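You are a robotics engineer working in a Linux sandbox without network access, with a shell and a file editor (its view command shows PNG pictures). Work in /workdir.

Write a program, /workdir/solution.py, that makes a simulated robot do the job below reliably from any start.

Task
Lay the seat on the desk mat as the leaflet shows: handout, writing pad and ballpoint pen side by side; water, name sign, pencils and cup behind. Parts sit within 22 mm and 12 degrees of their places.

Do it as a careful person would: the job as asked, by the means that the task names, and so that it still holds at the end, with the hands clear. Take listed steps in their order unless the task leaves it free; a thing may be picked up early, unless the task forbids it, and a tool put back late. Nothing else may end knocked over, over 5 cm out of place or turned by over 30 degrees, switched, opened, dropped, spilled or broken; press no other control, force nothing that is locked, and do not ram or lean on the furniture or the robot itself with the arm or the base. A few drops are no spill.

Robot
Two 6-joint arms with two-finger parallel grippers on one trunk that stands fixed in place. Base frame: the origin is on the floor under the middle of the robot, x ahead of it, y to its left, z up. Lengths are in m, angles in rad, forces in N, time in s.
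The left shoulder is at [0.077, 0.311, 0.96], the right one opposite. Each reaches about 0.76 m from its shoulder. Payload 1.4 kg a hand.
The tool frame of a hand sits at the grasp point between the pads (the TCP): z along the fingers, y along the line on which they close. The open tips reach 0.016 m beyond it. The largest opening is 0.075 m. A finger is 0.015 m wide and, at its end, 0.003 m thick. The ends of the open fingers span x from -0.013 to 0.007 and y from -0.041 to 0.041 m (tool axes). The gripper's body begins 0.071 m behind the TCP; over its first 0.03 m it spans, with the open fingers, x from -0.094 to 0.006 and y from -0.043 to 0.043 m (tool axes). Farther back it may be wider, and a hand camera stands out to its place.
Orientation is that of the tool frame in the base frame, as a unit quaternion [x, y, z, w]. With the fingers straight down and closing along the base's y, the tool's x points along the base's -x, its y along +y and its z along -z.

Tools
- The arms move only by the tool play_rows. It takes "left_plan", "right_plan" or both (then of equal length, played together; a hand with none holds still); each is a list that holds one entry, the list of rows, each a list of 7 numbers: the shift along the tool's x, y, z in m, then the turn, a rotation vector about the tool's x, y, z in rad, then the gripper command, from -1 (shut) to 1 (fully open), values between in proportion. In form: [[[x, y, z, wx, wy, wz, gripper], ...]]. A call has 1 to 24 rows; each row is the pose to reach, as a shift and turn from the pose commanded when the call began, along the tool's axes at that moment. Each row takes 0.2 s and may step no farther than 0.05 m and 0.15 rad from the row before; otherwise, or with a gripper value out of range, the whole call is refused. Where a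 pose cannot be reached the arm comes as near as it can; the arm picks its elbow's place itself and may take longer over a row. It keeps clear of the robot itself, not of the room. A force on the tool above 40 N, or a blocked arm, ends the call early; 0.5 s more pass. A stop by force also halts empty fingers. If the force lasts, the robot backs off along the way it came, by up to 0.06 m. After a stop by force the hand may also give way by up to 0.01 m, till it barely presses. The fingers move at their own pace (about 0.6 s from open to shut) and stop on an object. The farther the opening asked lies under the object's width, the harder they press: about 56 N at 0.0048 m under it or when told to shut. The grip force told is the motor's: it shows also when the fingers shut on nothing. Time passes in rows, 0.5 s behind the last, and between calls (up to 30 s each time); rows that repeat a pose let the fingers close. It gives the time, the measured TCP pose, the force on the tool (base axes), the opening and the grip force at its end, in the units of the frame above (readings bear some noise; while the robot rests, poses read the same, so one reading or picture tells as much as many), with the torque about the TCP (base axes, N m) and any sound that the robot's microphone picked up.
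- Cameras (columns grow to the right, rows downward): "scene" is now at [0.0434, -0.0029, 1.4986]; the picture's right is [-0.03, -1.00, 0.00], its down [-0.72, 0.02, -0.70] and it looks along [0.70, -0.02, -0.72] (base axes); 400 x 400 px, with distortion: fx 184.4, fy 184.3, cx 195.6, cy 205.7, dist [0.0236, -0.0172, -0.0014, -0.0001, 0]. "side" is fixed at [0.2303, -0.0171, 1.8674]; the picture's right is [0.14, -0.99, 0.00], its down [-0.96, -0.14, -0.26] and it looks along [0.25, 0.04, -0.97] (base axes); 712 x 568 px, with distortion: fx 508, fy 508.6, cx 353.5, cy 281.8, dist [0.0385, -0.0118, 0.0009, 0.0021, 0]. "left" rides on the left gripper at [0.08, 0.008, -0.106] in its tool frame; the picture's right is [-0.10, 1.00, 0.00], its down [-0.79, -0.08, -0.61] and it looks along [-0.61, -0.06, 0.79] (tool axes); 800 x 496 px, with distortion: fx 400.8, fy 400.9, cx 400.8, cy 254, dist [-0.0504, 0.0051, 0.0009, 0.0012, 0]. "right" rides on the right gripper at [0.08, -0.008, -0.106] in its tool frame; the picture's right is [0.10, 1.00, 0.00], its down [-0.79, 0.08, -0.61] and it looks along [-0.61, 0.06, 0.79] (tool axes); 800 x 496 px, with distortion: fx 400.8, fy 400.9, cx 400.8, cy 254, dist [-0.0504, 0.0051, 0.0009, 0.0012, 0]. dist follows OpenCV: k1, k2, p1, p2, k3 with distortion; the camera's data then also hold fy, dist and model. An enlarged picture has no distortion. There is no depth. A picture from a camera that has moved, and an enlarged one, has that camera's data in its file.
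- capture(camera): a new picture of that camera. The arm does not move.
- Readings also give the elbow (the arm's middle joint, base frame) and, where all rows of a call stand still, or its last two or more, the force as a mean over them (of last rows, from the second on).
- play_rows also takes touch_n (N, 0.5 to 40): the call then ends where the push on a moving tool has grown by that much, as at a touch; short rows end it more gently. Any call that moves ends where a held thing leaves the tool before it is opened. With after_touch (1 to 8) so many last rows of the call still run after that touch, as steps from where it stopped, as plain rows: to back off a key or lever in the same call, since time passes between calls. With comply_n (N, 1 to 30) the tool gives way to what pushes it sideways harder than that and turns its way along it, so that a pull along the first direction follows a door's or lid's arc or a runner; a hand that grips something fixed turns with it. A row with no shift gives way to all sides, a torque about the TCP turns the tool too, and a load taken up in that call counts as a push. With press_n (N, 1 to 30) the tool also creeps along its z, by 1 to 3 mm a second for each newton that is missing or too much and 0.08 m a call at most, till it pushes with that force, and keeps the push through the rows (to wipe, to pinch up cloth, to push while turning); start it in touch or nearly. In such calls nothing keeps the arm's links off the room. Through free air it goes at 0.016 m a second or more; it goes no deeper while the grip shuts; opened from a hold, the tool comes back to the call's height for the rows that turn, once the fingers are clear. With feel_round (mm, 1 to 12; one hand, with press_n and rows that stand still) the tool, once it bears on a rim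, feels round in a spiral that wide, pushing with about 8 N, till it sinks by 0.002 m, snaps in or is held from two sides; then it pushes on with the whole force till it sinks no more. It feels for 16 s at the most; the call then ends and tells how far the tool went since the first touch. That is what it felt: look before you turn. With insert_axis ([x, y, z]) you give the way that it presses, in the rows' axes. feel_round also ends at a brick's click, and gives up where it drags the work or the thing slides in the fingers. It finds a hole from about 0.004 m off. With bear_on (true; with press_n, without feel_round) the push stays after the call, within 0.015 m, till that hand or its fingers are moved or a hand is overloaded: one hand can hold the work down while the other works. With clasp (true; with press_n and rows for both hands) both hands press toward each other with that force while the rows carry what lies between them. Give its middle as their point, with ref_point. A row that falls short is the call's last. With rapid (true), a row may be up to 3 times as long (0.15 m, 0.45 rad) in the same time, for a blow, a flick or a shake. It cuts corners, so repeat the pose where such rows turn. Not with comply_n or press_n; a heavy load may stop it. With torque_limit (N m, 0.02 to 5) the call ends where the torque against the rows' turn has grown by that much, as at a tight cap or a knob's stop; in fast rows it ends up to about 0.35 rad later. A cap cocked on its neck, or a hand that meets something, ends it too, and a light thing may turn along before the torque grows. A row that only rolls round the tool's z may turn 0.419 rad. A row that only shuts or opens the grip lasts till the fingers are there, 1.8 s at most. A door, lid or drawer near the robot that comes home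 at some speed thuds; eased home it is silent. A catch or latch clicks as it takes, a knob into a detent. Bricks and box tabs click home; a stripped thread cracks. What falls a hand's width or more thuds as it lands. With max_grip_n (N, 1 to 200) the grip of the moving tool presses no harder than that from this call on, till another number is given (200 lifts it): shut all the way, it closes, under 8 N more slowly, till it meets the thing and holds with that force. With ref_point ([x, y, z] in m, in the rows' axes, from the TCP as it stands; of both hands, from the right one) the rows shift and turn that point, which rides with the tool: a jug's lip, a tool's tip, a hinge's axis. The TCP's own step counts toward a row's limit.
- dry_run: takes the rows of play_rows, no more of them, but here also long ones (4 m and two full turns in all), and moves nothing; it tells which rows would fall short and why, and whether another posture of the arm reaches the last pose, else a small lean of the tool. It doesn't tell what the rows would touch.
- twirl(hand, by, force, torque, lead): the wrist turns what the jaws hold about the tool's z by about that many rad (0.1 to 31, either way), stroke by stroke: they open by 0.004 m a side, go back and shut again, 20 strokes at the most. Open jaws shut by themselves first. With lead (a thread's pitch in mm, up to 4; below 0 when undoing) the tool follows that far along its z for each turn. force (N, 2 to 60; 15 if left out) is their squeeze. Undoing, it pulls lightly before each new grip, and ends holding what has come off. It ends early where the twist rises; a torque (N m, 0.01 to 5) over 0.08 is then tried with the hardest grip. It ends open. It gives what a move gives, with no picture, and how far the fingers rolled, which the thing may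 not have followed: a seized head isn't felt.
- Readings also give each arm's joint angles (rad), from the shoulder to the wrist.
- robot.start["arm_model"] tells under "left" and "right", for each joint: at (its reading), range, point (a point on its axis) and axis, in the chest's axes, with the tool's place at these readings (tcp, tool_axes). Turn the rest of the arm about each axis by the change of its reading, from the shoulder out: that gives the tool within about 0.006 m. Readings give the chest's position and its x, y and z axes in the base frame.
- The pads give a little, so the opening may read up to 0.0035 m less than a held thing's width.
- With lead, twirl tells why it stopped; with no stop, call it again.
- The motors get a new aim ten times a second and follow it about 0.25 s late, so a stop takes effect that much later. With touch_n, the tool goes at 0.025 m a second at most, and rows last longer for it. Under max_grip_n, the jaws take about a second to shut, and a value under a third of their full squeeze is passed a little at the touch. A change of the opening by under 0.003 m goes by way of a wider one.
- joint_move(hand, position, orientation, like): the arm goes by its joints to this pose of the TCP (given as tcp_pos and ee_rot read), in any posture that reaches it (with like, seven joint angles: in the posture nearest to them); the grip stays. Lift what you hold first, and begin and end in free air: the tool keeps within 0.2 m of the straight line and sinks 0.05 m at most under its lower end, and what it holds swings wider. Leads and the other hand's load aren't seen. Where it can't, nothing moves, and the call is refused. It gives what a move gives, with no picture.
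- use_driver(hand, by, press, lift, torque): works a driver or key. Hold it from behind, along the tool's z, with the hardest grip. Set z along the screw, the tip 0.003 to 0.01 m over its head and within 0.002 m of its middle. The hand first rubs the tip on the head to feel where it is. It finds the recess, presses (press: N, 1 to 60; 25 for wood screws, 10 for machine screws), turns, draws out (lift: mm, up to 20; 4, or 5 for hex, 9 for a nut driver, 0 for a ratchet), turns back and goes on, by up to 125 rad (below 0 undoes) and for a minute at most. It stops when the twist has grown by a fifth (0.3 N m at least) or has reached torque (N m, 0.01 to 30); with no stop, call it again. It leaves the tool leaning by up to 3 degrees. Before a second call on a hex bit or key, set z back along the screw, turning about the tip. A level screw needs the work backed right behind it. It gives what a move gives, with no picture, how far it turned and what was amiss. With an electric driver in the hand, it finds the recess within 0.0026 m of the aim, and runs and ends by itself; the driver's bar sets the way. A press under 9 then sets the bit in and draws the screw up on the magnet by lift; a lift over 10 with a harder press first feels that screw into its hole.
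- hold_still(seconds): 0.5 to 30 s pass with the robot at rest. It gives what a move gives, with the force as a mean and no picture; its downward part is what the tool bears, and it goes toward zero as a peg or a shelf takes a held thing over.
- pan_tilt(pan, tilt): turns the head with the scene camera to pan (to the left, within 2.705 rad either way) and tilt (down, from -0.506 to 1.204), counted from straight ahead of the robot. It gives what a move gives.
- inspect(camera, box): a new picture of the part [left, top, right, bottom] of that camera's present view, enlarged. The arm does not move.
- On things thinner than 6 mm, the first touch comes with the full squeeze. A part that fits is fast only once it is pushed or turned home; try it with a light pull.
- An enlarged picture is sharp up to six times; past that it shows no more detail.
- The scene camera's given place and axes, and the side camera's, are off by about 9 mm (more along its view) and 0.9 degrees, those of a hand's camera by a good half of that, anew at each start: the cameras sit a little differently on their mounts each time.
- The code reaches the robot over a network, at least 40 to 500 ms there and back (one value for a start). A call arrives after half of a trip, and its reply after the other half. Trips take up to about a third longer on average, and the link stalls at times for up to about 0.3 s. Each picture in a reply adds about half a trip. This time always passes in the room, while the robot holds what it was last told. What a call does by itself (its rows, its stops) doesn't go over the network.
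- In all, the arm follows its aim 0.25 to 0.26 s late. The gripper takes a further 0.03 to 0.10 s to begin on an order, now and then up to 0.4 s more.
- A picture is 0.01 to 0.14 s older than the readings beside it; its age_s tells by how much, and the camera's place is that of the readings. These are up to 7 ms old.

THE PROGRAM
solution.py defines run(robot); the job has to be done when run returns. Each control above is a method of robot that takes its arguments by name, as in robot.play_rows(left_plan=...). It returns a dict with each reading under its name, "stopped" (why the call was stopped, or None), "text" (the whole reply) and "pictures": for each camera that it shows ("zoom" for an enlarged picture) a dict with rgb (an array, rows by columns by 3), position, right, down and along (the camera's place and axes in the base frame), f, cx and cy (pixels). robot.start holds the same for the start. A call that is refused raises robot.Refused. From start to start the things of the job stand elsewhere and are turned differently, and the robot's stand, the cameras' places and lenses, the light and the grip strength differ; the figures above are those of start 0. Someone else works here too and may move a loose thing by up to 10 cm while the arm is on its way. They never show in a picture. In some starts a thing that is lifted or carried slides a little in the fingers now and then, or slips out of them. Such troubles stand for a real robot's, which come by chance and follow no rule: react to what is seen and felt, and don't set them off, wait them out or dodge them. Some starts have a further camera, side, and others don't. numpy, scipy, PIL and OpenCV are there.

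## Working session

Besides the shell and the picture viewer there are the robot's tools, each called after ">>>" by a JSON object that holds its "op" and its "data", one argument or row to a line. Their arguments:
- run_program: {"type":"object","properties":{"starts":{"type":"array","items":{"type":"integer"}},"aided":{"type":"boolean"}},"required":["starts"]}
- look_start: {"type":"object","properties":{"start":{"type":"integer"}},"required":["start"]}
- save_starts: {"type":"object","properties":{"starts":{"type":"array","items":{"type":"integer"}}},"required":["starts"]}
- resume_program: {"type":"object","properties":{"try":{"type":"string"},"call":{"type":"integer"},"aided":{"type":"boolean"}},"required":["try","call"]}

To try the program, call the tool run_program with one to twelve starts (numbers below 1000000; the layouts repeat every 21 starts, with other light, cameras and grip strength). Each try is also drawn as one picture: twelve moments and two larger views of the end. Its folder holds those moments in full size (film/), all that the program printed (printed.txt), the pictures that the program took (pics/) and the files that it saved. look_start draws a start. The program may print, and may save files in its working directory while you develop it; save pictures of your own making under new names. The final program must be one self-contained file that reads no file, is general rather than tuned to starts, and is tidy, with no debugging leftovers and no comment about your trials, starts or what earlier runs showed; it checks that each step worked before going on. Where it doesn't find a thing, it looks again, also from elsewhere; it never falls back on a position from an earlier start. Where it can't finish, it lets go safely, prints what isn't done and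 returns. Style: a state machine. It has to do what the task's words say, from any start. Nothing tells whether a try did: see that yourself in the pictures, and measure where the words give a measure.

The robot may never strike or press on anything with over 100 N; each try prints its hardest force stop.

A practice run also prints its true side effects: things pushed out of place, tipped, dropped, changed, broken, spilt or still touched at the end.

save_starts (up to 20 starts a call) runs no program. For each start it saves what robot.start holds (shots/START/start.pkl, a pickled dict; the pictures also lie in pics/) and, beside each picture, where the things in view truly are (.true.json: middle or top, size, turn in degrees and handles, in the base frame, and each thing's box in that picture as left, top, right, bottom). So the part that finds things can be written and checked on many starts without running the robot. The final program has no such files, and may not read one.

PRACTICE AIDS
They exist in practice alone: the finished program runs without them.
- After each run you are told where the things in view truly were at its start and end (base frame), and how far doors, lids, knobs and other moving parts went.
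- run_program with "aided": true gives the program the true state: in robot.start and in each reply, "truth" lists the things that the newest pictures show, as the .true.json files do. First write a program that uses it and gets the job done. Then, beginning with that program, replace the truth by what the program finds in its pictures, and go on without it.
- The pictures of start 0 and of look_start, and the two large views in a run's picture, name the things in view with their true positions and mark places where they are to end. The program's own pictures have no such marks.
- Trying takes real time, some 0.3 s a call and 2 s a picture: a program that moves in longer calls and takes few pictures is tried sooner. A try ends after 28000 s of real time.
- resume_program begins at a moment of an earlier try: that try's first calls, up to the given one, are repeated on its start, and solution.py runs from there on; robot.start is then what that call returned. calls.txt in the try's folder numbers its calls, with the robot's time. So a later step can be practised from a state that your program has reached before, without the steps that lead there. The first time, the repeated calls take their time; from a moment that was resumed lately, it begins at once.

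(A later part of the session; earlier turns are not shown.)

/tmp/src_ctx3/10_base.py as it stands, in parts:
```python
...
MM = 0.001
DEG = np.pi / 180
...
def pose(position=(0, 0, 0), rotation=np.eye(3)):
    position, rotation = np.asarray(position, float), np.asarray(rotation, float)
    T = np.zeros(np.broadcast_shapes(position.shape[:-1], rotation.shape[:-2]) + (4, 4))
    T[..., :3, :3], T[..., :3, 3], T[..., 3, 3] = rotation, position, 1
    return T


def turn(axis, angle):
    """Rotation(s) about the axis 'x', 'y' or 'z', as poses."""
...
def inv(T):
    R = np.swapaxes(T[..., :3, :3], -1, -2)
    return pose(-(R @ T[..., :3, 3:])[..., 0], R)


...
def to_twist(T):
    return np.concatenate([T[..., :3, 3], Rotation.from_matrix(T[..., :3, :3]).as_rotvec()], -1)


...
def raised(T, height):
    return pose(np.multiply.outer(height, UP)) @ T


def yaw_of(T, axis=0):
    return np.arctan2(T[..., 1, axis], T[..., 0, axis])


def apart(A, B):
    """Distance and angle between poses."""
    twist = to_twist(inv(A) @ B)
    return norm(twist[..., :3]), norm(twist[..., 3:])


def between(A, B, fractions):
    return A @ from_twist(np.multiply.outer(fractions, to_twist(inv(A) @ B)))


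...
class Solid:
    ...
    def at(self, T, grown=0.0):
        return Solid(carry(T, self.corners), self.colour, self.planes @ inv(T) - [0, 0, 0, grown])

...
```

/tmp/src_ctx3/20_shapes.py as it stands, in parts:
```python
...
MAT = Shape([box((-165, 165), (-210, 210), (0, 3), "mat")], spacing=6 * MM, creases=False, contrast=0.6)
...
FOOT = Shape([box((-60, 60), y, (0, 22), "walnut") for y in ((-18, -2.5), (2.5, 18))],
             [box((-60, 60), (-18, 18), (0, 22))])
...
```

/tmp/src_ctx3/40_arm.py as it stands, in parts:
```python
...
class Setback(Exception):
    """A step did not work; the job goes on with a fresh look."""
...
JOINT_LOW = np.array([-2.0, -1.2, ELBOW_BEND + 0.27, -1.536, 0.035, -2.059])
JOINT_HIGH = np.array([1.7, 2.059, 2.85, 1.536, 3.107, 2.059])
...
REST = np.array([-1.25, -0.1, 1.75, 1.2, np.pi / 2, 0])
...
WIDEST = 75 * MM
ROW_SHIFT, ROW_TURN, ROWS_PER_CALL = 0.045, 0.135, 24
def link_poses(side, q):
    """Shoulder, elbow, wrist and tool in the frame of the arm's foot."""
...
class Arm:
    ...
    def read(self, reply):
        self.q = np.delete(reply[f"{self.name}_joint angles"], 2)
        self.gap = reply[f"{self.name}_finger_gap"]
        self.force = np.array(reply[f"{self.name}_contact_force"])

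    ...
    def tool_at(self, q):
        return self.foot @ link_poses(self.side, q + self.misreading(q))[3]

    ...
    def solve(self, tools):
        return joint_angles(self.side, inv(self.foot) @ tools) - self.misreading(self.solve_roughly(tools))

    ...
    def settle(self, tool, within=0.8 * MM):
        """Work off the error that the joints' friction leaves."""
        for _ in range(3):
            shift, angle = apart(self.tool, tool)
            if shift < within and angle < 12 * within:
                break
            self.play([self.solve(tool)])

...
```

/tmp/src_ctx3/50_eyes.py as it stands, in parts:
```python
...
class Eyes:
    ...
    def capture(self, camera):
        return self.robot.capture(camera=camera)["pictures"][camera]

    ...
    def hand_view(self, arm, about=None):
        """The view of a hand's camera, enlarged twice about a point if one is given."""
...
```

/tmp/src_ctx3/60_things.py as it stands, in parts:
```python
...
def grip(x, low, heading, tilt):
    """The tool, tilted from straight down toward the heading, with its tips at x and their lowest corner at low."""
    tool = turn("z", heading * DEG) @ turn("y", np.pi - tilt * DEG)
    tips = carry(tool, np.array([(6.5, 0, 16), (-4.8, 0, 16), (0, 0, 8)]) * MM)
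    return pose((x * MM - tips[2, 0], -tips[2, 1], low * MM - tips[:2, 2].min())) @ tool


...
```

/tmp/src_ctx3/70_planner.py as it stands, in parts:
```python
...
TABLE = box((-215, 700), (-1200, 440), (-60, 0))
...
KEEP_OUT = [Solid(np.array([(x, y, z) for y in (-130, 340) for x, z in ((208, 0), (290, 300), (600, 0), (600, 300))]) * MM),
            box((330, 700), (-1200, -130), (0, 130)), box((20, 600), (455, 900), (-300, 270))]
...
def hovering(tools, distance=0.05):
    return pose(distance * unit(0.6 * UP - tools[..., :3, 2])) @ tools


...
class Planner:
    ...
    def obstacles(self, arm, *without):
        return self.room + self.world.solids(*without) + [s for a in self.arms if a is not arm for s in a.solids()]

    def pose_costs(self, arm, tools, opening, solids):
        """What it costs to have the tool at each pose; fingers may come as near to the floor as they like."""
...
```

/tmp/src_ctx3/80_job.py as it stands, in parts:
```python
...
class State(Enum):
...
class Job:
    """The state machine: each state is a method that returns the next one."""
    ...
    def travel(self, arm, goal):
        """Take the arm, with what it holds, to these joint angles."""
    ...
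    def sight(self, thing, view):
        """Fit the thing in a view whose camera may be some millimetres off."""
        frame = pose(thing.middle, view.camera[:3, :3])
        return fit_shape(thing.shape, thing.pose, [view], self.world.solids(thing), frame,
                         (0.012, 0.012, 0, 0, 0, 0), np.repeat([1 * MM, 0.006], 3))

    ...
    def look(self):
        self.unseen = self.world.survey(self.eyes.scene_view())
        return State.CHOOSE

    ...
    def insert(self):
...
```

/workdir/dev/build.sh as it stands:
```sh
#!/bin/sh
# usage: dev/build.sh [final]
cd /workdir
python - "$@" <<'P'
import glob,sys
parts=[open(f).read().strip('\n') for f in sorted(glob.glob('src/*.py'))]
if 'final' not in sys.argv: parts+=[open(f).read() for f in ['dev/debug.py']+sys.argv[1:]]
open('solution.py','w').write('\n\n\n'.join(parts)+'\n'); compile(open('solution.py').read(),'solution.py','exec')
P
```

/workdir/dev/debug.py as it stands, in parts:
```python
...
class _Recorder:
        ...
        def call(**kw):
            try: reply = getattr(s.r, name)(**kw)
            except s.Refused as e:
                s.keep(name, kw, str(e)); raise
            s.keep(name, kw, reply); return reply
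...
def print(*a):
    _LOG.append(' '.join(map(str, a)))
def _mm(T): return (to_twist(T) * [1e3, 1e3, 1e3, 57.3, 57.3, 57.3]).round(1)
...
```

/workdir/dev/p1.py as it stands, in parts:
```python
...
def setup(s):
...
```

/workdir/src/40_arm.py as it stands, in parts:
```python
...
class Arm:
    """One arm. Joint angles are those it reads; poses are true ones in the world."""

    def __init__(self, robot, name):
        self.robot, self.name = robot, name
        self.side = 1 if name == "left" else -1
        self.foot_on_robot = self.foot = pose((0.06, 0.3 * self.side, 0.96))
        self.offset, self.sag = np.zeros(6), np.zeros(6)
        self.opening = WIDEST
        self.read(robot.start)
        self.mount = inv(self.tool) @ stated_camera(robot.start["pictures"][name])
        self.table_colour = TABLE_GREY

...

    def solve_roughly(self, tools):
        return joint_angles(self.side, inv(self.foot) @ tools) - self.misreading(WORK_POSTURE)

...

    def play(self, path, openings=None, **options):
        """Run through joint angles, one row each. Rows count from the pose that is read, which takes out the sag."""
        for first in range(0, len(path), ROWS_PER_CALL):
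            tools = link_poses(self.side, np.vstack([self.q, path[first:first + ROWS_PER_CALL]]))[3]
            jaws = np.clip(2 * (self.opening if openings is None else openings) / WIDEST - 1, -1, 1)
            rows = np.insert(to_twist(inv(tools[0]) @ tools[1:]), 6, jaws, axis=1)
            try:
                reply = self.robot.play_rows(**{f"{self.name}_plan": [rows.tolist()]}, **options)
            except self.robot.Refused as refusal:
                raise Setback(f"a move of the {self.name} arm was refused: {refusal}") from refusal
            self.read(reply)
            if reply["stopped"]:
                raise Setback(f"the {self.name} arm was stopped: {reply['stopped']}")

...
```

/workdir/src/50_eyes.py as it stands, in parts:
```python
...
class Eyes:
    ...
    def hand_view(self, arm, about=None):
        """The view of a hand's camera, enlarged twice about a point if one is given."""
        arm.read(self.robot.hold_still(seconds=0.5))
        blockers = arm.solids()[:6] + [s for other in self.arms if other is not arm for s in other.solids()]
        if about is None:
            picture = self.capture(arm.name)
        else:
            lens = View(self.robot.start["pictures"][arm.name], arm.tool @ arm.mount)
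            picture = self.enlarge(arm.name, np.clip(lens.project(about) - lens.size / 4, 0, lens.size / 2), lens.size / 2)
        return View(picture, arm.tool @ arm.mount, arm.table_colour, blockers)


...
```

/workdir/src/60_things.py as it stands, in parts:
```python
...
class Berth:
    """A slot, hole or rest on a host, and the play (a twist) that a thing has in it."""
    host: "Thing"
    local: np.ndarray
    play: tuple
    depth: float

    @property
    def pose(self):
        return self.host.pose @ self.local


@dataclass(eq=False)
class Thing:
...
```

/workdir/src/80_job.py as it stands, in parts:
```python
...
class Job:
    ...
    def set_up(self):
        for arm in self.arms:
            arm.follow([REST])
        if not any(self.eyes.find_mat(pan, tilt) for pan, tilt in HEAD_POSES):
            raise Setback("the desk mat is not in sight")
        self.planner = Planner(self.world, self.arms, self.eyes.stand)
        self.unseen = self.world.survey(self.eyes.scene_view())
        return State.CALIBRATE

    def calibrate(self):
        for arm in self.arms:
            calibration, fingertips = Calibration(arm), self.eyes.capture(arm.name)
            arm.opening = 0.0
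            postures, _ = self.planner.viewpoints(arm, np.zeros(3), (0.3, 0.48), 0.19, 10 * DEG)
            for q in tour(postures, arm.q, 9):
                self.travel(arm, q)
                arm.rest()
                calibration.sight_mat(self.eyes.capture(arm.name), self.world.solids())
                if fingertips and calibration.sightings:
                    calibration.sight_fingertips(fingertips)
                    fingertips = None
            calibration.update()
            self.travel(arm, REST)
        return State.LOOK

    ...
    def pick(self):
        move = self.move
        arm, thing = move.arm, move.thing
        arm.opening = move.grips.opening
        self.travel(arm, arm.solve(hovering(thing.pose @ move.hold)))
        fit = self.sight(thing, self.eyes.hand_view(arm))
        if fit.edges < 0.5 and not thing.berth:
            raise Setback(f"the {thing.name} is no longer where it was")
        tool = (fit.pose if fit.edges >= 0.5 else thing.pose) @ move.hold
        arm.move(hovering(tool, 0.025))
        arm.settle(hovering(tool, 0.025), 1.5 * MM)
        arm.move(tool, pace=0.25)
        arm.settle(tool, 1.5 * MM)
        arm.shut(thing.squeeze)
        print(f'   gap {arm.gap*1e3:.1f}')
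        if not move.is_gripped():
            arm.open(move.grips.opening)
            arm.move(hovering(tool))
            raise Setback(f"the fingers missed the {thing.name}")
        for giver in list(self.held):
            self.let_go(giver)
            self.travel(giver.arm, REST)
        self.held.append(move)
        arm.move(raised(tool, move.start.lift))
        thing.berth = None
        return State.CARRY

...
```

```bash
cd /workdir && ls runs/009_start21 runs/009_start21/film; ls shots/9/pics shots/10/pics shots/14/pics; python - <<'P'
import cv2,numpy as np
ims=[]
for s in (9,10,14,3):
    im=cv2.imread(f'/workdir/shots/{s}/pics/000_scene.png')[130:330,60:340]
    ims.append(cv2.resize(im,None,fx=2.5,fy=2.5,interpolation=cv2.INTER_CUBIC))
cv2.imwrite('/workdir/pics/a.png',np.vstack([np.hstack(ims[:2]),np.hstack(ims[2:])]))
P
```

```text
runs/009_start21:
calls.txt
film
film.png
pics
printed.txt
record.pkl
solution.py

runs/009_start21/film:
00_0s.png
01_39s.png
02_80s.png
03_118s.png
04_184s.png
05_255s.png
06_327s.png
07_451s.png
08_617s.png
09_763s.png
10_894s.png
11_1008s.png
shots/10/pics:
000_left.json
000_left.png
000_left.true.json
000_right.json
000_right.png
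000_right.true.json
000_scene.json
000_scene.png
000_scene.true.json
000_side.json
000_side.png
000_side.true.json

shots/14/pics:
000_left.json
000_left.png
000_left.true.json
000_right.json
000_right.png
000_right.true.json
000_scene.json
000_scene.png
000_scene.true.json
000_side.json
000_side.png
000_side.true.json

shots/9/pics:
000_left.json
000_left.png
000_left.true.json
000_right.json
000_right.png
000_right.true.json
000_scene.json
000_scene.png
000_scene.true.json
000_side.json
000_side.png
000_side.true.json
```

View /workdir/pics/a.png

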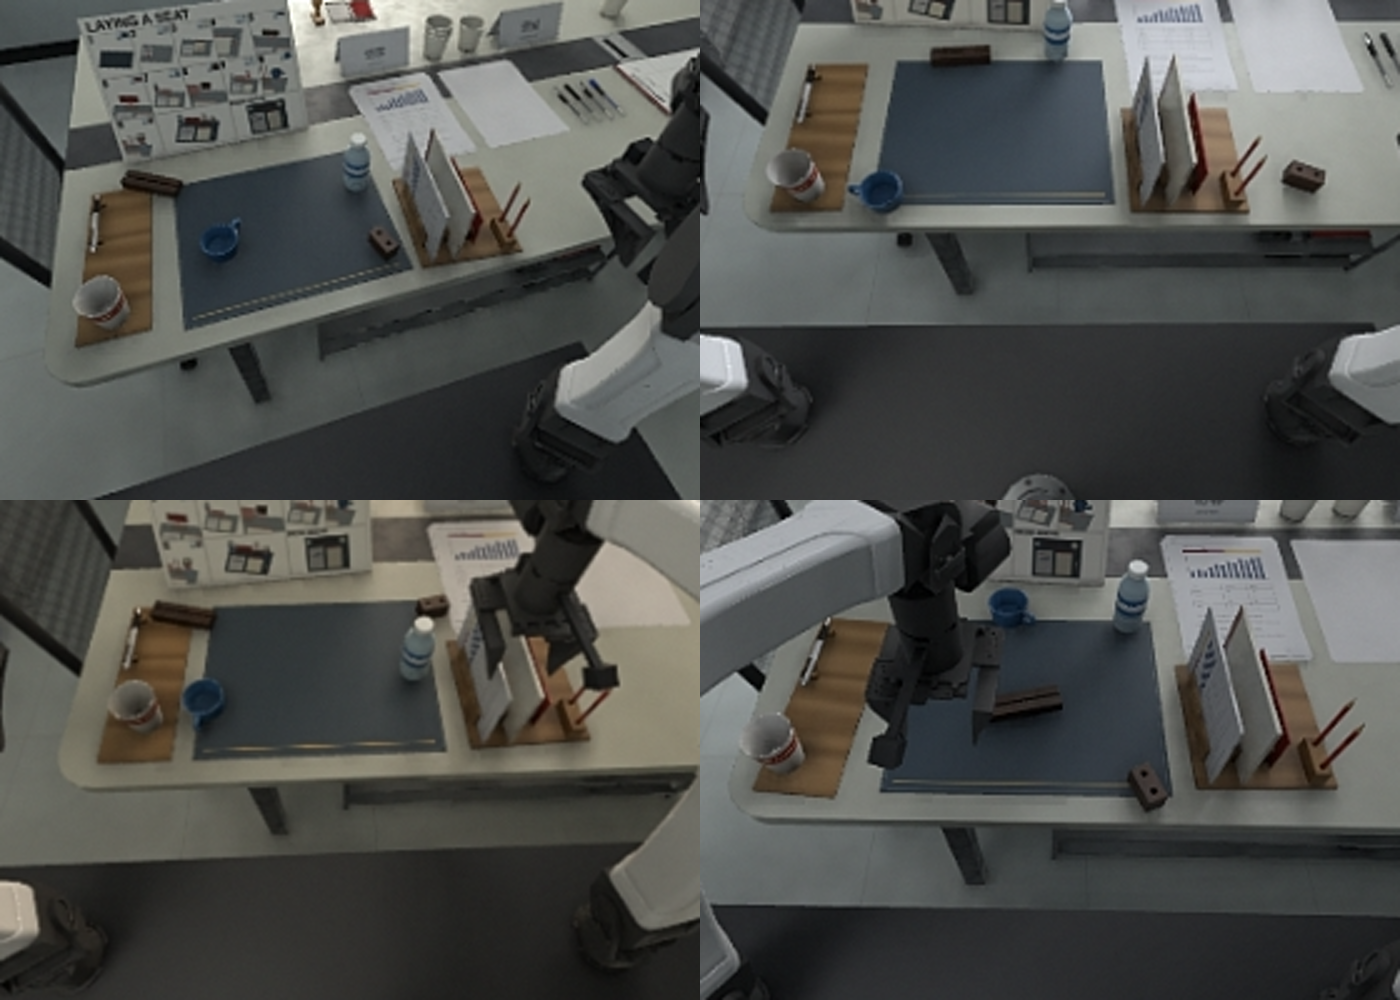

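```bash
cd /workdir && cat > dev/r1.py <<'E'
from p1 import *
W,arms,P,m=setup(0)
T={t.name:t for t in W.things}; foot,plate=T['sign foot'],T['name plate']
room=[TABLE,*MAT.solids,*KEEP_OUT]
for mx in (.505,.555):
  for my in (-.075,-.025,.025,.075,.125):
    for a in arms: a.foot=pose(-np.array([mx,my,.75]))@a.foot_on_robot
    out=f'{mx} {my:6.3f} '
    for name,tools,z,leans in (('foot',np.array([grip(x,5,0,t) for x in range(-45,46,15) for t in range(-20,61,5)]),0,(0,6,10,14)),('plate',np.array([grip(x,low,0,t) for low in (54,62) for x in range(-66,67,22) for t in range(-30,91,5)]),8,(0,3,5,7))):
        out+=name+' '
        for lean in leans:
            best=None
            for yaw in sorted(range(-30,31),key=abs):
                poses=(at(120-12,55,3+z,yaw)@turn('y',-lean*DEG)@turn('z',np.array([90,270])*DEG)[:,None]@tools).reshape(-1,4,4)
                if name=='foot': poses=raised(poses,.027*np.sin(lean*DEG))
                c=[P.pose_costs(a,poses,.045 if name=='foot' else .012,room).min() for a in arms]
                if min(c)<4: best=f'{"LR"[int(np.argmin(c))]}{yaw}'; break
            out+=f'{lean}:{best} '
    print(out)
E
OMP_NUM_THREADS=1 python dev/r1.py
```

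```text
0.505 -0.075 foot 0:R-5 6:R0 10:R0 14:R0 plate 0:R0 3:L0 5:R0 7:L0 
0.505 -0.025 foot 0:L5 6:L0 10:L0 14:L0 plate 0:R0 3:L0 5:R0 7:L0 
0.505  0.025 foot 0:L5 6:L0 10:L0 14:L0 plate 0:L0 3:R0 5:R0 7:R0 
0.505  0.075 foot 0:L5 6:L0 10:L0 14:L0 plate 0:L0 3:L0 5:L0 7:L0 
0.505  0.125 foot 0:L7 6:L0 10:L0 14:L0 plate 0:L2 3:L0 5:L0 7:L0 
0.555 -0.075 foot 0:R-20 6:R-13 10:R-9 14:R-5 plate 0:L6 3:L4 5:L3 7:L2 
0.555 -0.025 foot 0:L19 6:L11 10:L7 14:L4 plate 0:L6 3:L5 5:L4 7:R-3 
0.555  0.025 foot 0:L18 6:L10 10:L7 14:L3 plate 0:L8 3:R-7 5:R-6 7:R-4 
0.555  0.075 foot 0:L18 6:L11 10:L8 14:L4 plate 0:L11 3:L9 5:L7 7:L5 
0.555  0.125 foot 0:L20 6:L13 10:L10 14:L5 plate 0:L13 3:L11 5:L9 7:L7 
```

```bash
cd /workdir && cat dev/x1.py | head -50; grep -n "joint_move" runs/*/calls.txt | head -3; python - <<'E'
import sys; sys.path.insert(0,'dev'); from ed import *
sub('40','''    """One arm. Joint angles are those it reads; poses are true ones in the world."""''','''    """One arm. Joint angles are those it reads (q) or was last sent to (aim); poses are true ones in the world."""''')
sub('40','''        self.read(robot.start)
        self.mount''','''        self.read(robot.start)
        self.aim = self.q
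        self.mount''')
sub('40','''    def solve_roughly(''','''    @property
    def lag(self):
        """How far the tool stays above its aim. The arm is soft, so this tells when it bears on something."""
        return self.tool[2, 3] - self.tool_at(self.aim)[2, 3]

    def solve_roughly(''')
cut('40','    def play(self',None,'''    def call(self, control, **arguments):
        try:
            reply = getattr(self.robot, control)(**arguments)
        except self.robot.Refused as refusal:
            raise Setback(f"a move of the {self.name} arm was refused: {refusal}") from refusal
        self.read(reply)
        if reply["stopped"]:
            self.aim = self.q
            raise Setback(f"the {self.name} arm was stopped: {reply['stopped']}")

    def rest(self):
        self.call("hold_still", seconds=0.5)

    def anchor(self):
        """Give the robot the aim outright, since rows only tell it how the aim changes."""
        tool = self.foot_on_robot @ link_poses(self.side, self.aim)[3]
        self.call("joint_move", hand=self.name, position=tool[:3, 3].tolist(), like=np.insert(self.aim, 2, 0).tolist(),
                  orientation=Rotation.from_matrix(tool[:3, :3]).as_quat().tolist())

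    def play(self, path, openings=None, **options):
        """Run through joint angles, one row each."""
        tools = link_poses(self.side, np.vstack([self.aim, path]))[3]
        jaws = np.clip(2 * (self.opening if openings is None else openings) / WIDEST - 1, -1, 1)
        rows = np.insert(to_twist(inv(tools[0]) @ tools[1:]), 6, jaws, axis=1)
        self.call("play_rows", **{f"{self.name}_plan": [rows.tolist()]}, **options)
        self.aim = path[-1]

    def follow(self, waypoints, pace=1.0):
        """Move through joint angles at this share of the top speed, easing in and out of each call."""
        corners = np.vstack([self.aim, waypoints])
        fine = np.vstack([np.linspace(a, b, 40, endpoint=False) for a, b in zip(corners, corners[1:])] + [corners[-1]])
        tools = link_poses(self.side, fine)[3]
        shift, angle = apart(tools[:-1], tools[1:])
        rows = np.max([shift / ROW_SHIFT, angle / ROW_TURN, np.abs(np.diff(fine, axis=0)).max(1) / 0.2], 0) / pace
        calls = int(rows.sum() / (ROWS_PER_CALL - 2)) + 1
        count = int(rows.sum() / calls) + 3
        speed = np.tile(np.minimum(1, np.minimum(np.arange(count) + 1, count - np.arange(count)) / 3), calls)
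        marks = np.cumsum(speed) / speed.sum() * rows.sum()
        for path in np.split(np.stack([np.interp(marks, np.r_[0, np.cumsum(rows)], joint) for joint in fine.T], 1), calls):
            self.play(path)

    def move(self, *tools, pace=0.4):
        """Move the tool in straight lines through the poses."""
        corners = [self.tool_at(self.aim), *tools]
        path = self.solve(np.vstack([between(a, b, np.arange(1, 7) / 6) for a, b in zip(corners, corners[1:])]))
        if np.abs(np.diff(np.vstack([self.aim, path]), axis=0)).max() > 0.7:
            raise Setback(f"the {self.name} arm cannot go straight there")
        self.follow(np.clip(path, JOINT_LOW - [0, 0, 0.1, 0, 0, 0], JOINT_HIGH), pace)

    def open(self, opening, rows=3):
        self.opening = min(opening, WIDEST)
        self.play([self.aim] * rows, np.linspace(self.gap, self.opening, rows + 1)[1:])

    def shut(self, force, opening=0.0):
        self.opening = opening
        for _ in range(6):
            before = self.gap
            self.play([self.aim] * 2, max_grip_n=force)
            if abs(self.gap - before) < MM:
                break
''')
sub('50','arm.read(self.robot.hold_still(seconds=0.5))\n        blockers','arm.rest()\n        blockers')
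sub('80','''            arm.follow([REST])
''','''            arm.follow([REST])
            arm.anchor()
''')
sub('80','''        arm.move(hovering(tool, 0.025))
        arm.settle(hovering(tool, 0.025), 1.5 * MM)
        arm.move(tool, pace=0.25)
        arm.settle(tool, 1.5 * MM)
''','''        arm.move(hovering(tool, 0.03))
        arm.move(tool, pace=0.2)
''')
E
cat > dev/x2.py <<'E'
def _choose(self):
    foot=[p for p in self.world.parts if p.shape is FOOT][0]
    for k,(side,goal) in enumerate(((11,None),(0,foot.place),(0,None),(-11,foot.place))):
        T=foot.pose if np.sin(yaw_of(foot.pose))>0 else foot.pose@turn('z',np.pi)
        goal=at(60,55,3,90) if goal is None else goal
        best=(np.inf,)
        for arm in self.arms:
            for tilt in range(10,66,5):
                tool=turn('z',-np.pi/2)@turn('y',np.pi-tilt*DEG); hold=pose((0,-side*MM,22*MM))@tool@pose((-6.5*MM,0,-16*MM))
                c=self.planner.pose_costs(arm,np.array([raised(T@hold,.03),T@hold,goal@hold]),.07,self.planner.obstacles(arm,foot)).sum()+abs(tilt-40)/40
                if c<best[0]: best=(c,arm,hold,tilt)
        print('best',best[0],best[-1])
        if not np.isfinite(best[0]): break
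        _,arm,hold,_=best; arm.opening=.07
        self.travel(arm,arm.solve(raised(T@hold,.03)))
        fit=self.sight(foot,self.eyes.hand_view(arm)); T=fit.pose@inv(foot.pose)@T
        def rep(n): print('  ',n,'lag',_mm(arm.tool@inv(arm.tool_at(arm.aim)))[3:],((arm.tool-arm.tool_at(arm.aim))[:3,3]*1e3).round(1),arm.force)
        arm.move(raised(T@hold,.008)); rep('above')
        arm.move(raised(T@hold,-.007),pace=.1); rep('press'); self.eyes.capture(arm.name)
        for f in (.15,.5,1):
            arm.move(raised(between(T@hold,goal@hold,f),-.007),pace=.1); rep(f); self.eyes.capture(arm.name)
        arm.move(raised(goal@hold,.03),pace=.2); foot.pose=goal
        self.travel(arm,REST); self.look(); print('foot',k,_mm(T),'>',_mm(foot.pose),'goal',_mm(goal),[t.name for t in self.unseen])
    return State.DONE
Job.choose=_choose
E
dev/build.sh dev/x2.py
```

```text
def run(robot):
    arm=Arm(robot,'right'); rng=np.random.default_rng(1); out={}
    T0=pose((0.62,-0.08,1.0))@turn('z',0.35)@turn('y',np.pi-0.95); q0=arm.solve(T0)
    arm.follow([q0]); r=robot.joint_move(hand='right',position=T0[:3,3].tolist(),orientation=Rotation.from_matrix(T0[:3,:3]).as_quat().tolist()); cmd=[q0]
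    def go(path,**k):
        T=link_poses(-1,np.vstack([cmd[0],path]))[3]
        arm.read(robot.play_rows(right_plan=[np.insert(to_twist(inv(T[0])@T[1:]),6,1,axis=1).tolist()],**k)); cmd[0]=path[-1]
        return np.r_[arm.q-cmd[0],(arm.tool-arm.tool_at(cmd[0]))[:3,3],arm.force*1e-3]
    def target(): return arm.solve(T0@from_twist(rng.normal(0,[.002]*3+[.005]*3)))
    lin=lambda a,b,n: np.linspace(a,b,n+1)[1:]
    d=np.array([.006,-.012,-.015,-.02,.012,.012])
    modes={'3':lambda q:lin(cmd[0],q,3),'12':lambda q:lin(cmd[0],q,12),'3+8':lambda q:np.vstack([lin(cmd[0],q,3),[q]*8]),
      'dir':lambda q:np.vstack([lin(cmd[0],q+d,3),lin(q+d,q,10)]),
      'direase':lambda q:np.vstack([lin(cmd[0],q+d,3),q+d*lin(1,0,10)[:,None]**2]),
      'dither':lambda q:q+.6*d*(lin(1,0,14)*(-1)**np.arange(14))[:,None],
      'zero':lambda q:cmd[0][None]}
    for m,f in modes.items():
        out[m]=[]
        for i in range(14): q=target(); c=cmd[0]; out[m].append(np.r_[go(f(q)),cmd[0]-c])
    out['creep']=[np.r_[go((cmd[0]+s*.001)[None]),np.full(6,s*.001)] for s in [1]*14+[-1]*20]
    _pickle.dump(out,open('x1.pkl','wb'))
runs/005_start0/calls.txt:1:1 0.9 s joint_move
runs/005_start0/calls.txt:2:2 1.8 s joint_move
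runs/006_start1009/calls.txt:1:1 0.9 s joint_move
```

>>> {"op": "run_program", "data": {
  "starts": [10,14],
  "aided": true
}}

```text
start 10: the program ran to its end; ended at 248 s after 187 calls; force stops 0; side effects: none; picture: runs/011_start10/film.png
truly, at the start (base frame, m): handout booklet middle [0.483, -0.181, 0.832], turned 96.0 degrees; blank writing pad middle [0.482, -0.226, 0.832], turned 98.0 degrees; ballpoint pen middle [0.623, 0.439, 0.77], turned 91.0 degrees; sign foot middle [0.721, 0.152, 0.764], turned 94.0 degrees; name plate middle [0.482, -0.271, 0.798], turned -1.0 degrees; sealed water bottle middle [0.742, -0.042, 0.818], turned 55.0 degrees; pencil block middle [0.433, -0.462, 0.767], turned 66.0 degrees; pencil middle [0.389, -0.33, 0.831], turned -91.0 degrees; pencil middle [0.425, -0.33, 0.831], turned -91.0 degrees; cup holder middle [0.404, 0.273, 0.771], turned 83.0 degrees; guest cup middle [0.419, 0.393, 0.793], turned -89.0 degrees; serving board middle [0.544, 0.396, 0.758], turned -89.0 degrees; paper sorter middle [0.482, -0.261, 0.771], turned -91.0 degrees
truly, at the end (base frame, m): handout booklet middle [0.483, -0.181, 0.832], turned 96.0 degrees; blank writing pad middle [0.482, -0.226, 0.832], turned 98.0 degrees; ballpoint pen middle [0.623, 0.439, 0.77], turned 91.0 degrees; sign foot middle [0.709, 0.149, 0.764], turned 93.0 degrees; name plate middle [0.482, -0.271, 0.798], turned -1.0 degrees; sealed water bottle middle [0.742, -0.042, 0.818], turned 55.0 degrees; pencil block middle [0.433, -0.462, 0.767], turned 66.0 degrees; pencil middle [0.389, -0.33, 0.831], turned -91.0 degrees; pencil middle [0.425, -0.33, 0.831], turned -91.0 degrees; cup holder middle [0.404, 0.273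, 0.771], turned 83.0 degrees; guest cup middle [0.419, 0.393, 0.793], turned -89.0 degrees
truly, parts that move: head chair seat turns from 0 (shut) to 90 (open) degrees: 0 at the start, 0 to 0 on the way, 0 at the end
0 setbacks; Not done: handout, pad, pen, sign foot, name plate, bottle, pencil block, first pencil, second pencil, cup holder, cup.

start 14: the program ran to its end; ended at 283 s after 202 calls; force stops 0; side effects: none; picture: runs/011_start14/film.png
truly, at the start (base frame, m): handout booklet middle [0.453, -0.241, 0.832], turned 98.0 degrees; blank writing pad middle [0.455, -0.286, 0.832], turned 101.0 degrees; ballpoint pen middle [0.584, 0.371, 0.77], turned 90.0 degrees; sign foot middle [0.636, 0.284, 0.766], turned 76.0 degrees; name plate middle [0.457, -0.331, 0.798], turned 2.0 degrees; sealed water bottle middle [0.501, -0.148, 0.82], turned -142.0 degrees; pencil block middle [0.634, -0.199, 0.769], turned -76.0 degrees; pencil middle [0.367, -0.394, 0.831], turned -88.0 degrees; pencil middle [0.403, -0.393, 0.831], turned -88.0 degrees; cup holder middle [0.427, 0.222, 0.771], turned 172.0 degrees; guest cup middle [0.414, 0.318, 0.793], turned -84.0 degrees; paper sorter middle [0.456, -0.321, 0.771], turned -88.0 degrees; serving board middle [0.505, 0.33, 0.758], turned -90.0 degrees; desk mat middle [0.505, 0.025, 0.751], turned -90.0 degrees
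truly, at the end (base frame, m): handout booklet middle [0.453, -0.241, 0.832], turned 98.0 degrees; blank writing pad middle [0.455, -0.286, 0.832], turned 101.0 degrees; ballpoint pen middle [0.585, 0.371, 0.77], turned 90.0 degrees; sign foot middle [0.621, 0.088, 0.764], turned 89.0 degrees; name plate middle [0.457, -0.331, 0.798], turned 2.0 degrees; sealed water bottle middle [0.501, -0.148, 0.82], turned -142.0 degrees; pencil block middle [0.634, -0.199, 0.769], turned -76.0 degrees; pencil middle [0.367, -0.394, 0.831], turned -88.0 degrees; pencil middle [0.403, -0.393, 0.831], turned -88.0 degrees; cup holder middle [0.427, 0.221, 0.771], turned 172.0 degrees; guest cup middle [0.414, 0.318, 0.793], turned -84.0 degrees
truly, parts that move: head chair seat turns from 0 (shut) to 90 (open) degrees: 0 at the start, 0 to 0 on the way, 0 at the end
0 setbacks; Not done: handout, pad, pen, name plate, bottle, pencil block, first pencil, second pencil, cup holder, cup.
```

```bash
cd /workdir && tail -n +7 runs/011_start10/log.txt; tail -n +7 runs/011_start14/log.txt; cat dev/raw.py; ls runs/011_start10/pics | tail -30 | tr '\n' ' '
```

```text
best 3.511251525839877 60
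   #95 sight FOOT 1.00/0.84/1.00 [ 1.5  3.4  1.2  0.3 -0.2  0. ]
   above lag [-0.2 -0.2  0.2] [-0.1 -1.1  0.3] [-5.9  2.   0.8]
   press lag [-0.3 -1.2  0.2] [ 3.3 -1.7  6.2] [ 2.5 -0.9  1.1]
   0.15 lag [-0.1 -1.9  0.2] [6.6 0.  7.7] [ 5.8 -0.8  1.3]
   0.5 lag [0.3 0.4 0.1] [-0.2  2.  -3.2] [ 3.6 -1.6 -2. ]
   1 lag [-0.2 -0.8  0. ] [3.7 1.  3.8] [ 5.  -1.1  0. ]
foot 0 [167.2  78.4   6.2   5.6   5.1  94.1] > [162.9  76.5   3.    0.    0.1  94.3] goal [60. 55.  3.  0.  0. 90.] []
best 0.4744849731517281 55
   #119 sight FOOT 0.97/0.65/1.00 [ 1.5  2.9  0.9 -0.3 -0.2  0.1]
   above lag [-0.2  0.   0.3] [ 0.5 -0.5  0.9] [ 7.3 -1.6 -0.1]
   press lag [-0.1 -0.7  0.4] [ 2.4 -0.2  5.4] [-4.8  1.4  3.7]
   0.15 lag [-0.2 -1.9  0.4] [5.6 0.7 6.8] [ 9.8 -2.4 -0.4]
   0.5 lag [-0.4 -2.5  0.5] [8.3 0.6 9.3] [ 4.8 -1.1  1.9]
   1 lag [0.1 0.1 0.1] [-0.   0.5 -1.6] [ 4.3 -1.  -1.3]
foot 1 [163.7  77.8   6.   -0.1  -0.3  94. ] > [158.2  74.5   3.    0.    0.1  93.4] goal [120.  55.   3.   0.   0.  90.] []
best 0.3565270335905617 50
   #143 sight FOOT 0.97/0.74/1.00 [-0.2  2.7  1.  -0.2 -0.2  0.1]
   above lag [ 0.2  0.4 -0.3] [-0.8 -0.8  0.1] [-5.   1.1  1.2]
   press lag [ 0.1 -0.8 -0. ] [ 3.3 -0.9  6.5] [-6.7  0.8  4. ]
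   0.15 lag [-0.2 -2.4  0.5] [9.6 0.9 7.7] [ 6.8 -0.4  0.2]
   0.5 lag [0.1 0.4 0.2] [-0.9  1.  -1.5] [ 4.7 -1.7 -1.7]
   1 lag [ 0.   0.3 -0.2] [-0.8 -0.4 -1.3] [ 3.  -1.4 -1.9]
foot 2 [159.4  74.1   5.7  -0.1  -0.1  93.3] > [154.1  74.2   3.    0.    0.1  93.5] goal [60. 55.  3.  0.  0. 90.] []
best 0.33632809473999253 50
   #167 sight FOOT 0.96/0.65/1.00 [ 0.2  1.4  0.3 -0.2 -0.1  0.1]
   above lag [-0.1  0.3  0. ] [-1.  -0.7  0.8] [ 6.5 -1.  -1.1]
   press lag [-0.4 -1.3  0.1] [ 5.2 -0.7  8.1] [-4.9  1.7  3.8]
   0.15 lag [-0.1 -2.3  0.4] [ 7.5 -0.1  8.6] [ 9.8 -2.  -0.4]
   0.5 lag [-0.3 -2.3  0.5] [ 8.1 -0.5  8.7] [ 5.1 -1.5  2. ]
   1 lag [-0.   0.   0.2] [-0.8  0.8 -0.1] [ 8.7 -3.5 -3.8]
foot 3 [154.5  74.3   4.4  -0.1  -0.2  93.4] > [154.   74.    3.    0.    0.1  93.4] goal [120.  55.   3.   0.   0.  90.] []
Not done: handout, pad, pen, sign foot, name plate, bottle, pencil block, first pencil, second pencil, cup holder, cup.
best 0.0991382447607464 40
   #99 sight FOOT 1.00/0.70/1.00 [ 3.4  0.9 -0.6 -0.2 -0.1  0.2]
   above lag [ 0.1 -0.   0.1] [ 0.6 -0.3  0.9] [-0.1 -0.6  0.7]
   press lag [-0.2 -1.4 -0.1] [ 5.5 -1.2  6.8] [-4.8 -0.5  3.8]
   0.15 lag [ 0.4 -1.1 -0.2] [5.3 1.9 3.4] [-7.   2.1  1.4]
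   0.5 lag [ 0.1 -0.4 -0.3] [1.6 0.8 0.5] [ 1.2  1.1 -1.3]
   1 lag [-0.3 -0.1 -0.5] [-0.1  0.1  1. ] [-2.2  1.6  1.2]
foot 0 [132.1 262.8   6.2  -0.1  -0.2  75.5] > [ 90.3 207.5   4.3   0.9  -0.7  73.8] goal [60. 55.  3.  0.  0. 90.] []
best 0.21431868720434535 40
   #126 sight FOOT 0.99/0.76/1.00 [ 1.6  0.3 -1.9 -0.1 -0.1  0.3]
   above lag [ 0.  -0.  -0.1] [-0.1 -0.8  0.5] [ 0.2 -0.8  1.7]
   press lag [-0.4 -1.4 -0.3] [ 4.4 -2.1  8. ] [-3.8  0.6  6.2]
   0.15 lag [ 0.6 -2.4  0.2] [8.6 3.  7.4] [-2.8  3.5  3.7]
   0.5 lag [-0.1 -0.2 -0.1] [0.8 0.6 1.4] [-7.7  3.2  2.5]
   1 lag [ 0.  -0.2 -0.3] [-0.6 -0.1  0.7] [-2.4  1.   0.1]
foot 1 [ 89.2 209.7   5.1   1.   -1.1  73.6] > [ 90.2 203.1   4.2   0.9  -0.7  74.4] goal [120.  55.   3.   0.   0.  90.] []
best 0.08093753445212029 40
   #153 sight FOOT 0.97/0.79/1.00 [ 2.7 -0.4 -1.9 -0.1  0.   0.3]
   above lag [-0.2  0.2  0.2] [ 0.1 -0.   1.4] [ 3.9 -0.2 -0.3]
   press lag [-0.6 -0.5 -0.2] [ 1.8 -2.2  6.3] [-9.1  2.7 12.5]
   0.15 lag [ 1.1 -1.8  0.4] [7.6 5.6 6.6] [-0.3  3.   5.9]
   0.5 lag [ 1. -2.  1.] [7.1 6.5 7.2] [3.8 1.7 3.9]
   1 lag [ 1.3 -2.5  0.6] [8.7 5.3 7.7] [-3.8  3.5  4.4]
foot 2 [ 89.3 206.4   4.5   0.9  -1.   74.3] > [ 86.7 105.5   3.   -0.    0.   79.1] goal [60. 55.  3.  0.  0. 90.] []
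best 0.06576185157308549 40
   #180 sight FOOT 0.93/0.86/1.00 [ 2.2 -0.8 -0.7 -0.2 -0.1  0.2]
   above lag [-0.1 -0.1  0.2] [0.7 0.2 0.9] [ 3.5 -1.6 -0.5]
   press lag [-0.5 -1.7  0.2] [ 7.  -1.5  6. ] [-0.5 -0.7  5.4]
   0.15 lag [-0.2 -1.1 -0.4] [4.7 1.6 5.7] [-6.2  3.4  9.3]
   0.5 lag [ 1.  -1.3  0.3] [4.1 5.3 6.1] [-1.5  3.8  8.5]
   1 lag [ 1.3 -1.   0.4] [3.5 6.8 6.8] [-2.5  2.   7.5]
foot 3 [ 86.6 108.    2.5  -0.1  -0.2  78.9] > [116.8  63.6   3.    0.1   0.   88.7] goal [120.  55.   3.   0.   0.  90.] []
Not done: handout, pad, pen, name plate, bottle, pencil block, first pencil, second pencil, cup holder, cup.
"""raw pictures by call number: raw.py run n1 n2 ..."""
import sys,glob,os,cv2,numpy as np
d='/workdir/runs/'+sys.argv[1]
fs=[f for f in sorted(glob.glob(d+'/pics/*.png'),key=lambda f:int(os.path.basename(f).split('_')[0])) if not os.path.basename(f).startswith('000')]
calls=[int(l.split()[0]) for l in open(d+'/calls.txt') if l.split()[-1] in('capture','inspect')]
W=int(os.environ.get('W',500)); H=W*5//8; ims=[]
for n in map(int,sys.argv[2:]):
    k=max(i for i,c in enumerate(calls) if c<=n); im=cv2.imread(fs[k]); s=min(W/im.shape[1],H/im.shape[0]); im=cv2.resize(im,None,fx=s,fy=s,interpolation=cv2.INTER_AREA)[:H,:W]
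    o=np.zeros((H,W,3),'u1'); o[:im.shape[0],:im.shape[1]]=((im/255)**.75*255).astype('u1'); cv2.putText(o,f'{calls[k]} {os.path.basename(fs[k])}',(3,14),0,.5,(255,0,255),1); ims.append(o)
n=min(1500//W,len(ims)); ims+=[ims[0]*0]*(-len(ims)%n); cv2.imwrite('/workdir/pics/a.png',np.vstack([np.hstack(ims[i:i+n]) for i in range(0,len(ims),n)]))
191_left.json 191_left.png 195_left.json 195_left.png 197_left.json 197_left.png 199_left.json 199_left.png 201_left.json 201_left.png 205_zoom.json 205_zoom.png 206_zoom.json 206_zoom.png 207_zoom.json 207_zoom.png 208_zoom.json 208_zoom.png 209_zoom.json 209_zoom.png 210_zoom.json 210_zoom.png 211_zoom.json 211_zoom.png 212_zoom.json 212_zoom.png 213_zoom.json 213_zoom.png 214_zoom.json 214_zoom.png 
```

```bash
cd /workdir && sed -n 118,130p runs/011_start10/calls.txt | tr '\n' ';'; python dev/raw.py 011_start10 121 123 125 127 147 149
```

```text
118 167.4 s capture;119 169.0 s play_rows;120 170.9 s play_rows;121 171.0 s capture;122 172.8 s play_rows;123 172.9 s capture;124 175.2 s play_rows;125 175.3 s capture;126 178.0 s play_rows;127 178.2 s capture;128 180.2 s play_rows;129 185.2 s play_rows;130 185.3 s inspect;
```

View /workdir/pics/a.png

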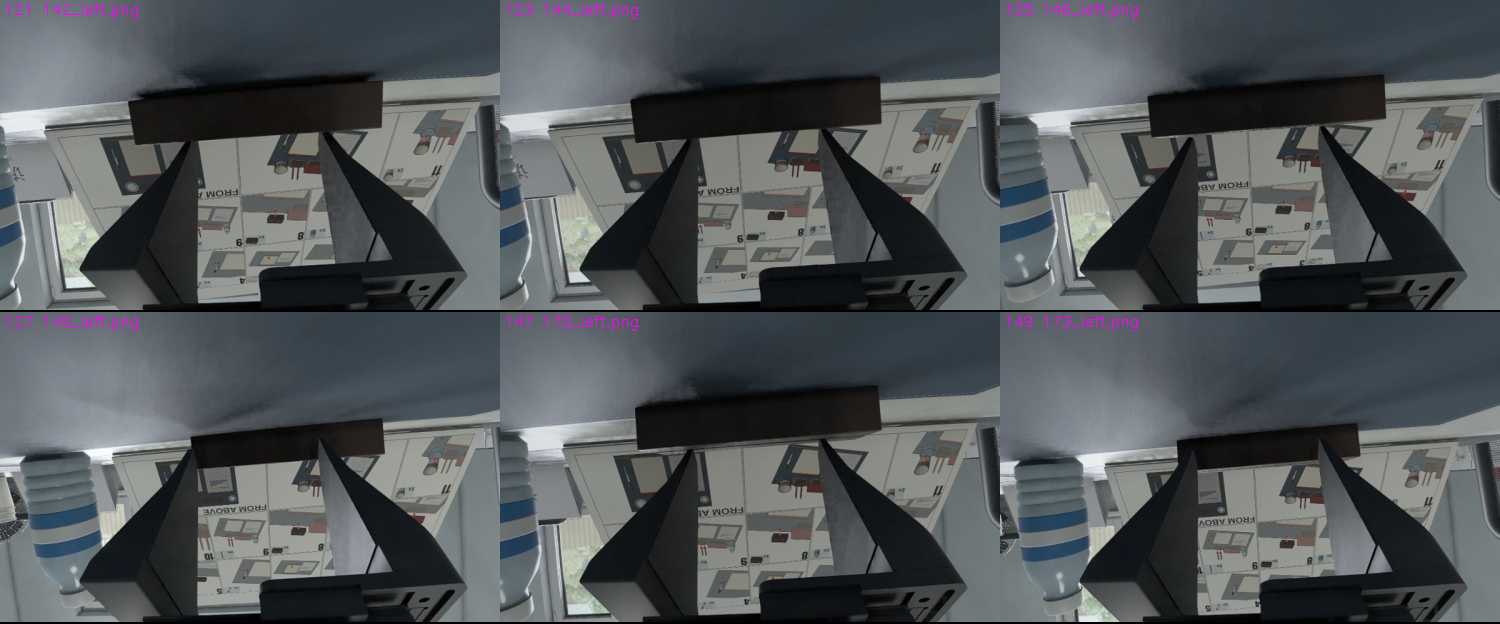

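```bash
cd /workdir && python - <<'E'
import sys; sys.path.insert(0,'dev'); from ed import *
sub('dev/x2.py',"((11,None),(0,foot.place),(0,None),(-11,foot.place))","((3,at(110,70,3,90)),(5,at(50,60,3,90)),(1,at(0,70,3,90)))")
sub('dev/x2.py',"range(10,66,5)","range(45,66,5)")
sub('dev/x2.py',"hold=pose((0,-side*MM,22*MM))@tool@pose((-6.5*MM,0,-16*MM))","hold=pose((0,-18*MM,22*MM))@tool@pose((-6.5*MM,0,-7*MM))")
sub('dev/x2.py',"arm.move(raised(T@hold,-.007),pace=.1)","arm.move(raised(T@hold,-side*MM),pace=.1)")
sub('dev/x2.py',"f),-.007),pace","f),-side*MM),pace")
sub('dev/x2.py',"self.planner.obstacles(arm,foot))","[s for s in self.planner.obstacles(arm,foot) if s is not KEEP_OUT[0]]+[KEEP_OUT[0].at(pose((.006,0,0)))])")
E
dev/build.sh dev/x2.py
```

```text
(no output)
```

>>> {"op": "run_program", "data": {
  "starts": [10,9],
  "aided": true
}}

```text
start 10: the program ran to its end; ended at 127 s after 91 calls; force stops 0; side effects: none; picture: runs/012_start10/film.png
truly, at the start (base frame, m): handout booklet middle [0.483, -0.181, 0.832], turned 96.0 degrees; blank writing pad middle [0.482, -0.226, 0.832], turned 98.0 degrees; ballpoint pen middle [0.623, 0.439, 0.77], turned 91.0 degrees; sign foot middle [0.721, 0.152, 0.764], turned 94.0 degrees; name plate middle [0.482, -0.271, 0.798], turned -1.0 degrees; sealed water bottle middle [0.742, -0.042, 0.818], turned 55.0 degrees; pencil block middle [0.433, -0.462, 0.767], turned 66.0 degrees; pencil middle [0.389, -0.33, 0.831], turned -91.0 degrees; pencil middle [0.425, -0.33, 0.831], turned -91.0 degrees; cup holder middle [0.404, 0.273, 0.771], turned 83.0 degrees; guest cup middle [0.419, 0.393, 0.793], turned -89.0 degrees; serving board middle [0.544, 0.396, 0.758], turned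 -89.0 degrees; paper sorter middle [0.482, -0.261, 0.771], turned -91.0 degrees
truly, at the end (base frame, m): handout booklet middle [0.483, -0.181, 0.832], turned 96.0 degrees; blank writing pad middle [0.482, -0.226, 0.832], turned 98.0 degrees; ballpoint pen middle [0.623, 0.439, 0.77], turned 91.0 degrees; sign foot middle [0.721, 0.152, 0.764], turned 94.0 degrees; name plate middle [0.482, -0.271, 0.798], turned -1.0 degrees; sealed water bottle middle [0.742, -0.042, 0.818], turned 55.0 degrees; pencil block middle [0.433, -0.462, 0.767], turned 66.0 degrees; pencil middle [0.389, -0.33, 0.831], turned -91.0 degrees; pencil middle [0.425, -0.33, 0.831], turned -91.0 degrees; cup holder middle [0.404, 0.273, 0.771], turned 83.0 degrees; guest cup middle [0.419, 0.393, 0.793], turned -89.0 degrees
0 setbacks; Not done: handout, pad, pen, sign foot, name plate, bottle, pencil block, first pencil, second pencil, cup holder, cup.

start 9: the program ran to its end; ended at 146 s after 89 calls; force stops 0; side effects: none; picture: runs/012_start9/film.png
truly, at the start (base frame, m): handout booklet middle [0.494, -0.332, 0.832], turned 91.0 degrees; blank writing pad middle [0.489, -0.376, 0.832], turned 93.0 degrees; ballpoint pen middle [0.654, 0.281, 0.77], turned 88.0 degrees; sign foot middle [0.726, 0.173, 0.766], turned 61.0 degrees; name plate middle [0.485, -0.421, 0.798], turned -6.0 degrees; sealed water bottle middle [0.619, -0.245, 0.82], turned -107.0 degrees; pencil block middle [0.449, -0.244, 0.77], turned 18.0 degrees; pencil middle [0.387, -0.472, 0.831], turned -96.0 degrees; pencil middle [0.423, -0.475, 0.831], turned -96.0 degrees; cup holder middle [0.541, 0.044, 0.771], turned -45.0 degrees; guest cup middle [0.449, 0.247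, 0.793], turned -92.0 degrees; paper sorter middle [0.486, -0.411, 0.771], turned -96.0 degrees; serving board middle [0.574, 0.243, 0.758], turned -92.0 degrees
truly, at the end (base frame, m): handout booklet middle [0.494, -0.332, 0.832], turned 91.0 degrees; blank writing pad middle [0.489, -0.376, 0.832], turned 93.0 degrees; ballpoint pen middle [0.654, 0.281, 0.77], turned 88.0 degrees; sign foot middle [0.726, 0.173, 0.766], turned 61.0 degrees; name plate middle [0.485, -0.421, 0.798], turned -6.0 degrees; sealed water bottle middle [0.619, -0.245, 0.82], turned -107.0 degrees; pencil block middle [0.449, -0.244, 0.77], turned 18.0 degrees; pencil middle [0.387, -0.472, 0.831], turned -96.0 degrees; pencil middle [0.423, -0.475, 0.831], turned -96.0 degrees; cup holder middle [0.541, 0.044, 0.771], turned -45.0 degrees; guest cup middle [0.449, 0.247, 0.793], turned -92.0 degrees; paper sorter middle [0.486, -0.411, 0.771], turned -96.0 degrees
0 setbacks; Not done: handout, pad, pen, sign foot, name plate, bottle, pencil block, first pencil, second pencil, cup holder, cup.
```

```bash
cd /workdir && tail -n +7 runs/012_start10/log.txt; tail -n +7 runs/012_start9/log.txt
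```

```text
best inf inf
Not done: handout, pad, pen, sign foot, name plate, bottle, pencil block, first pencil, second pencil, cup holder, cup.
best inf inf
Not done: handout, pad, pen, sign foot, name plate, bottle, pencil block, first pencil, second pencil, cup holder, cup.
```

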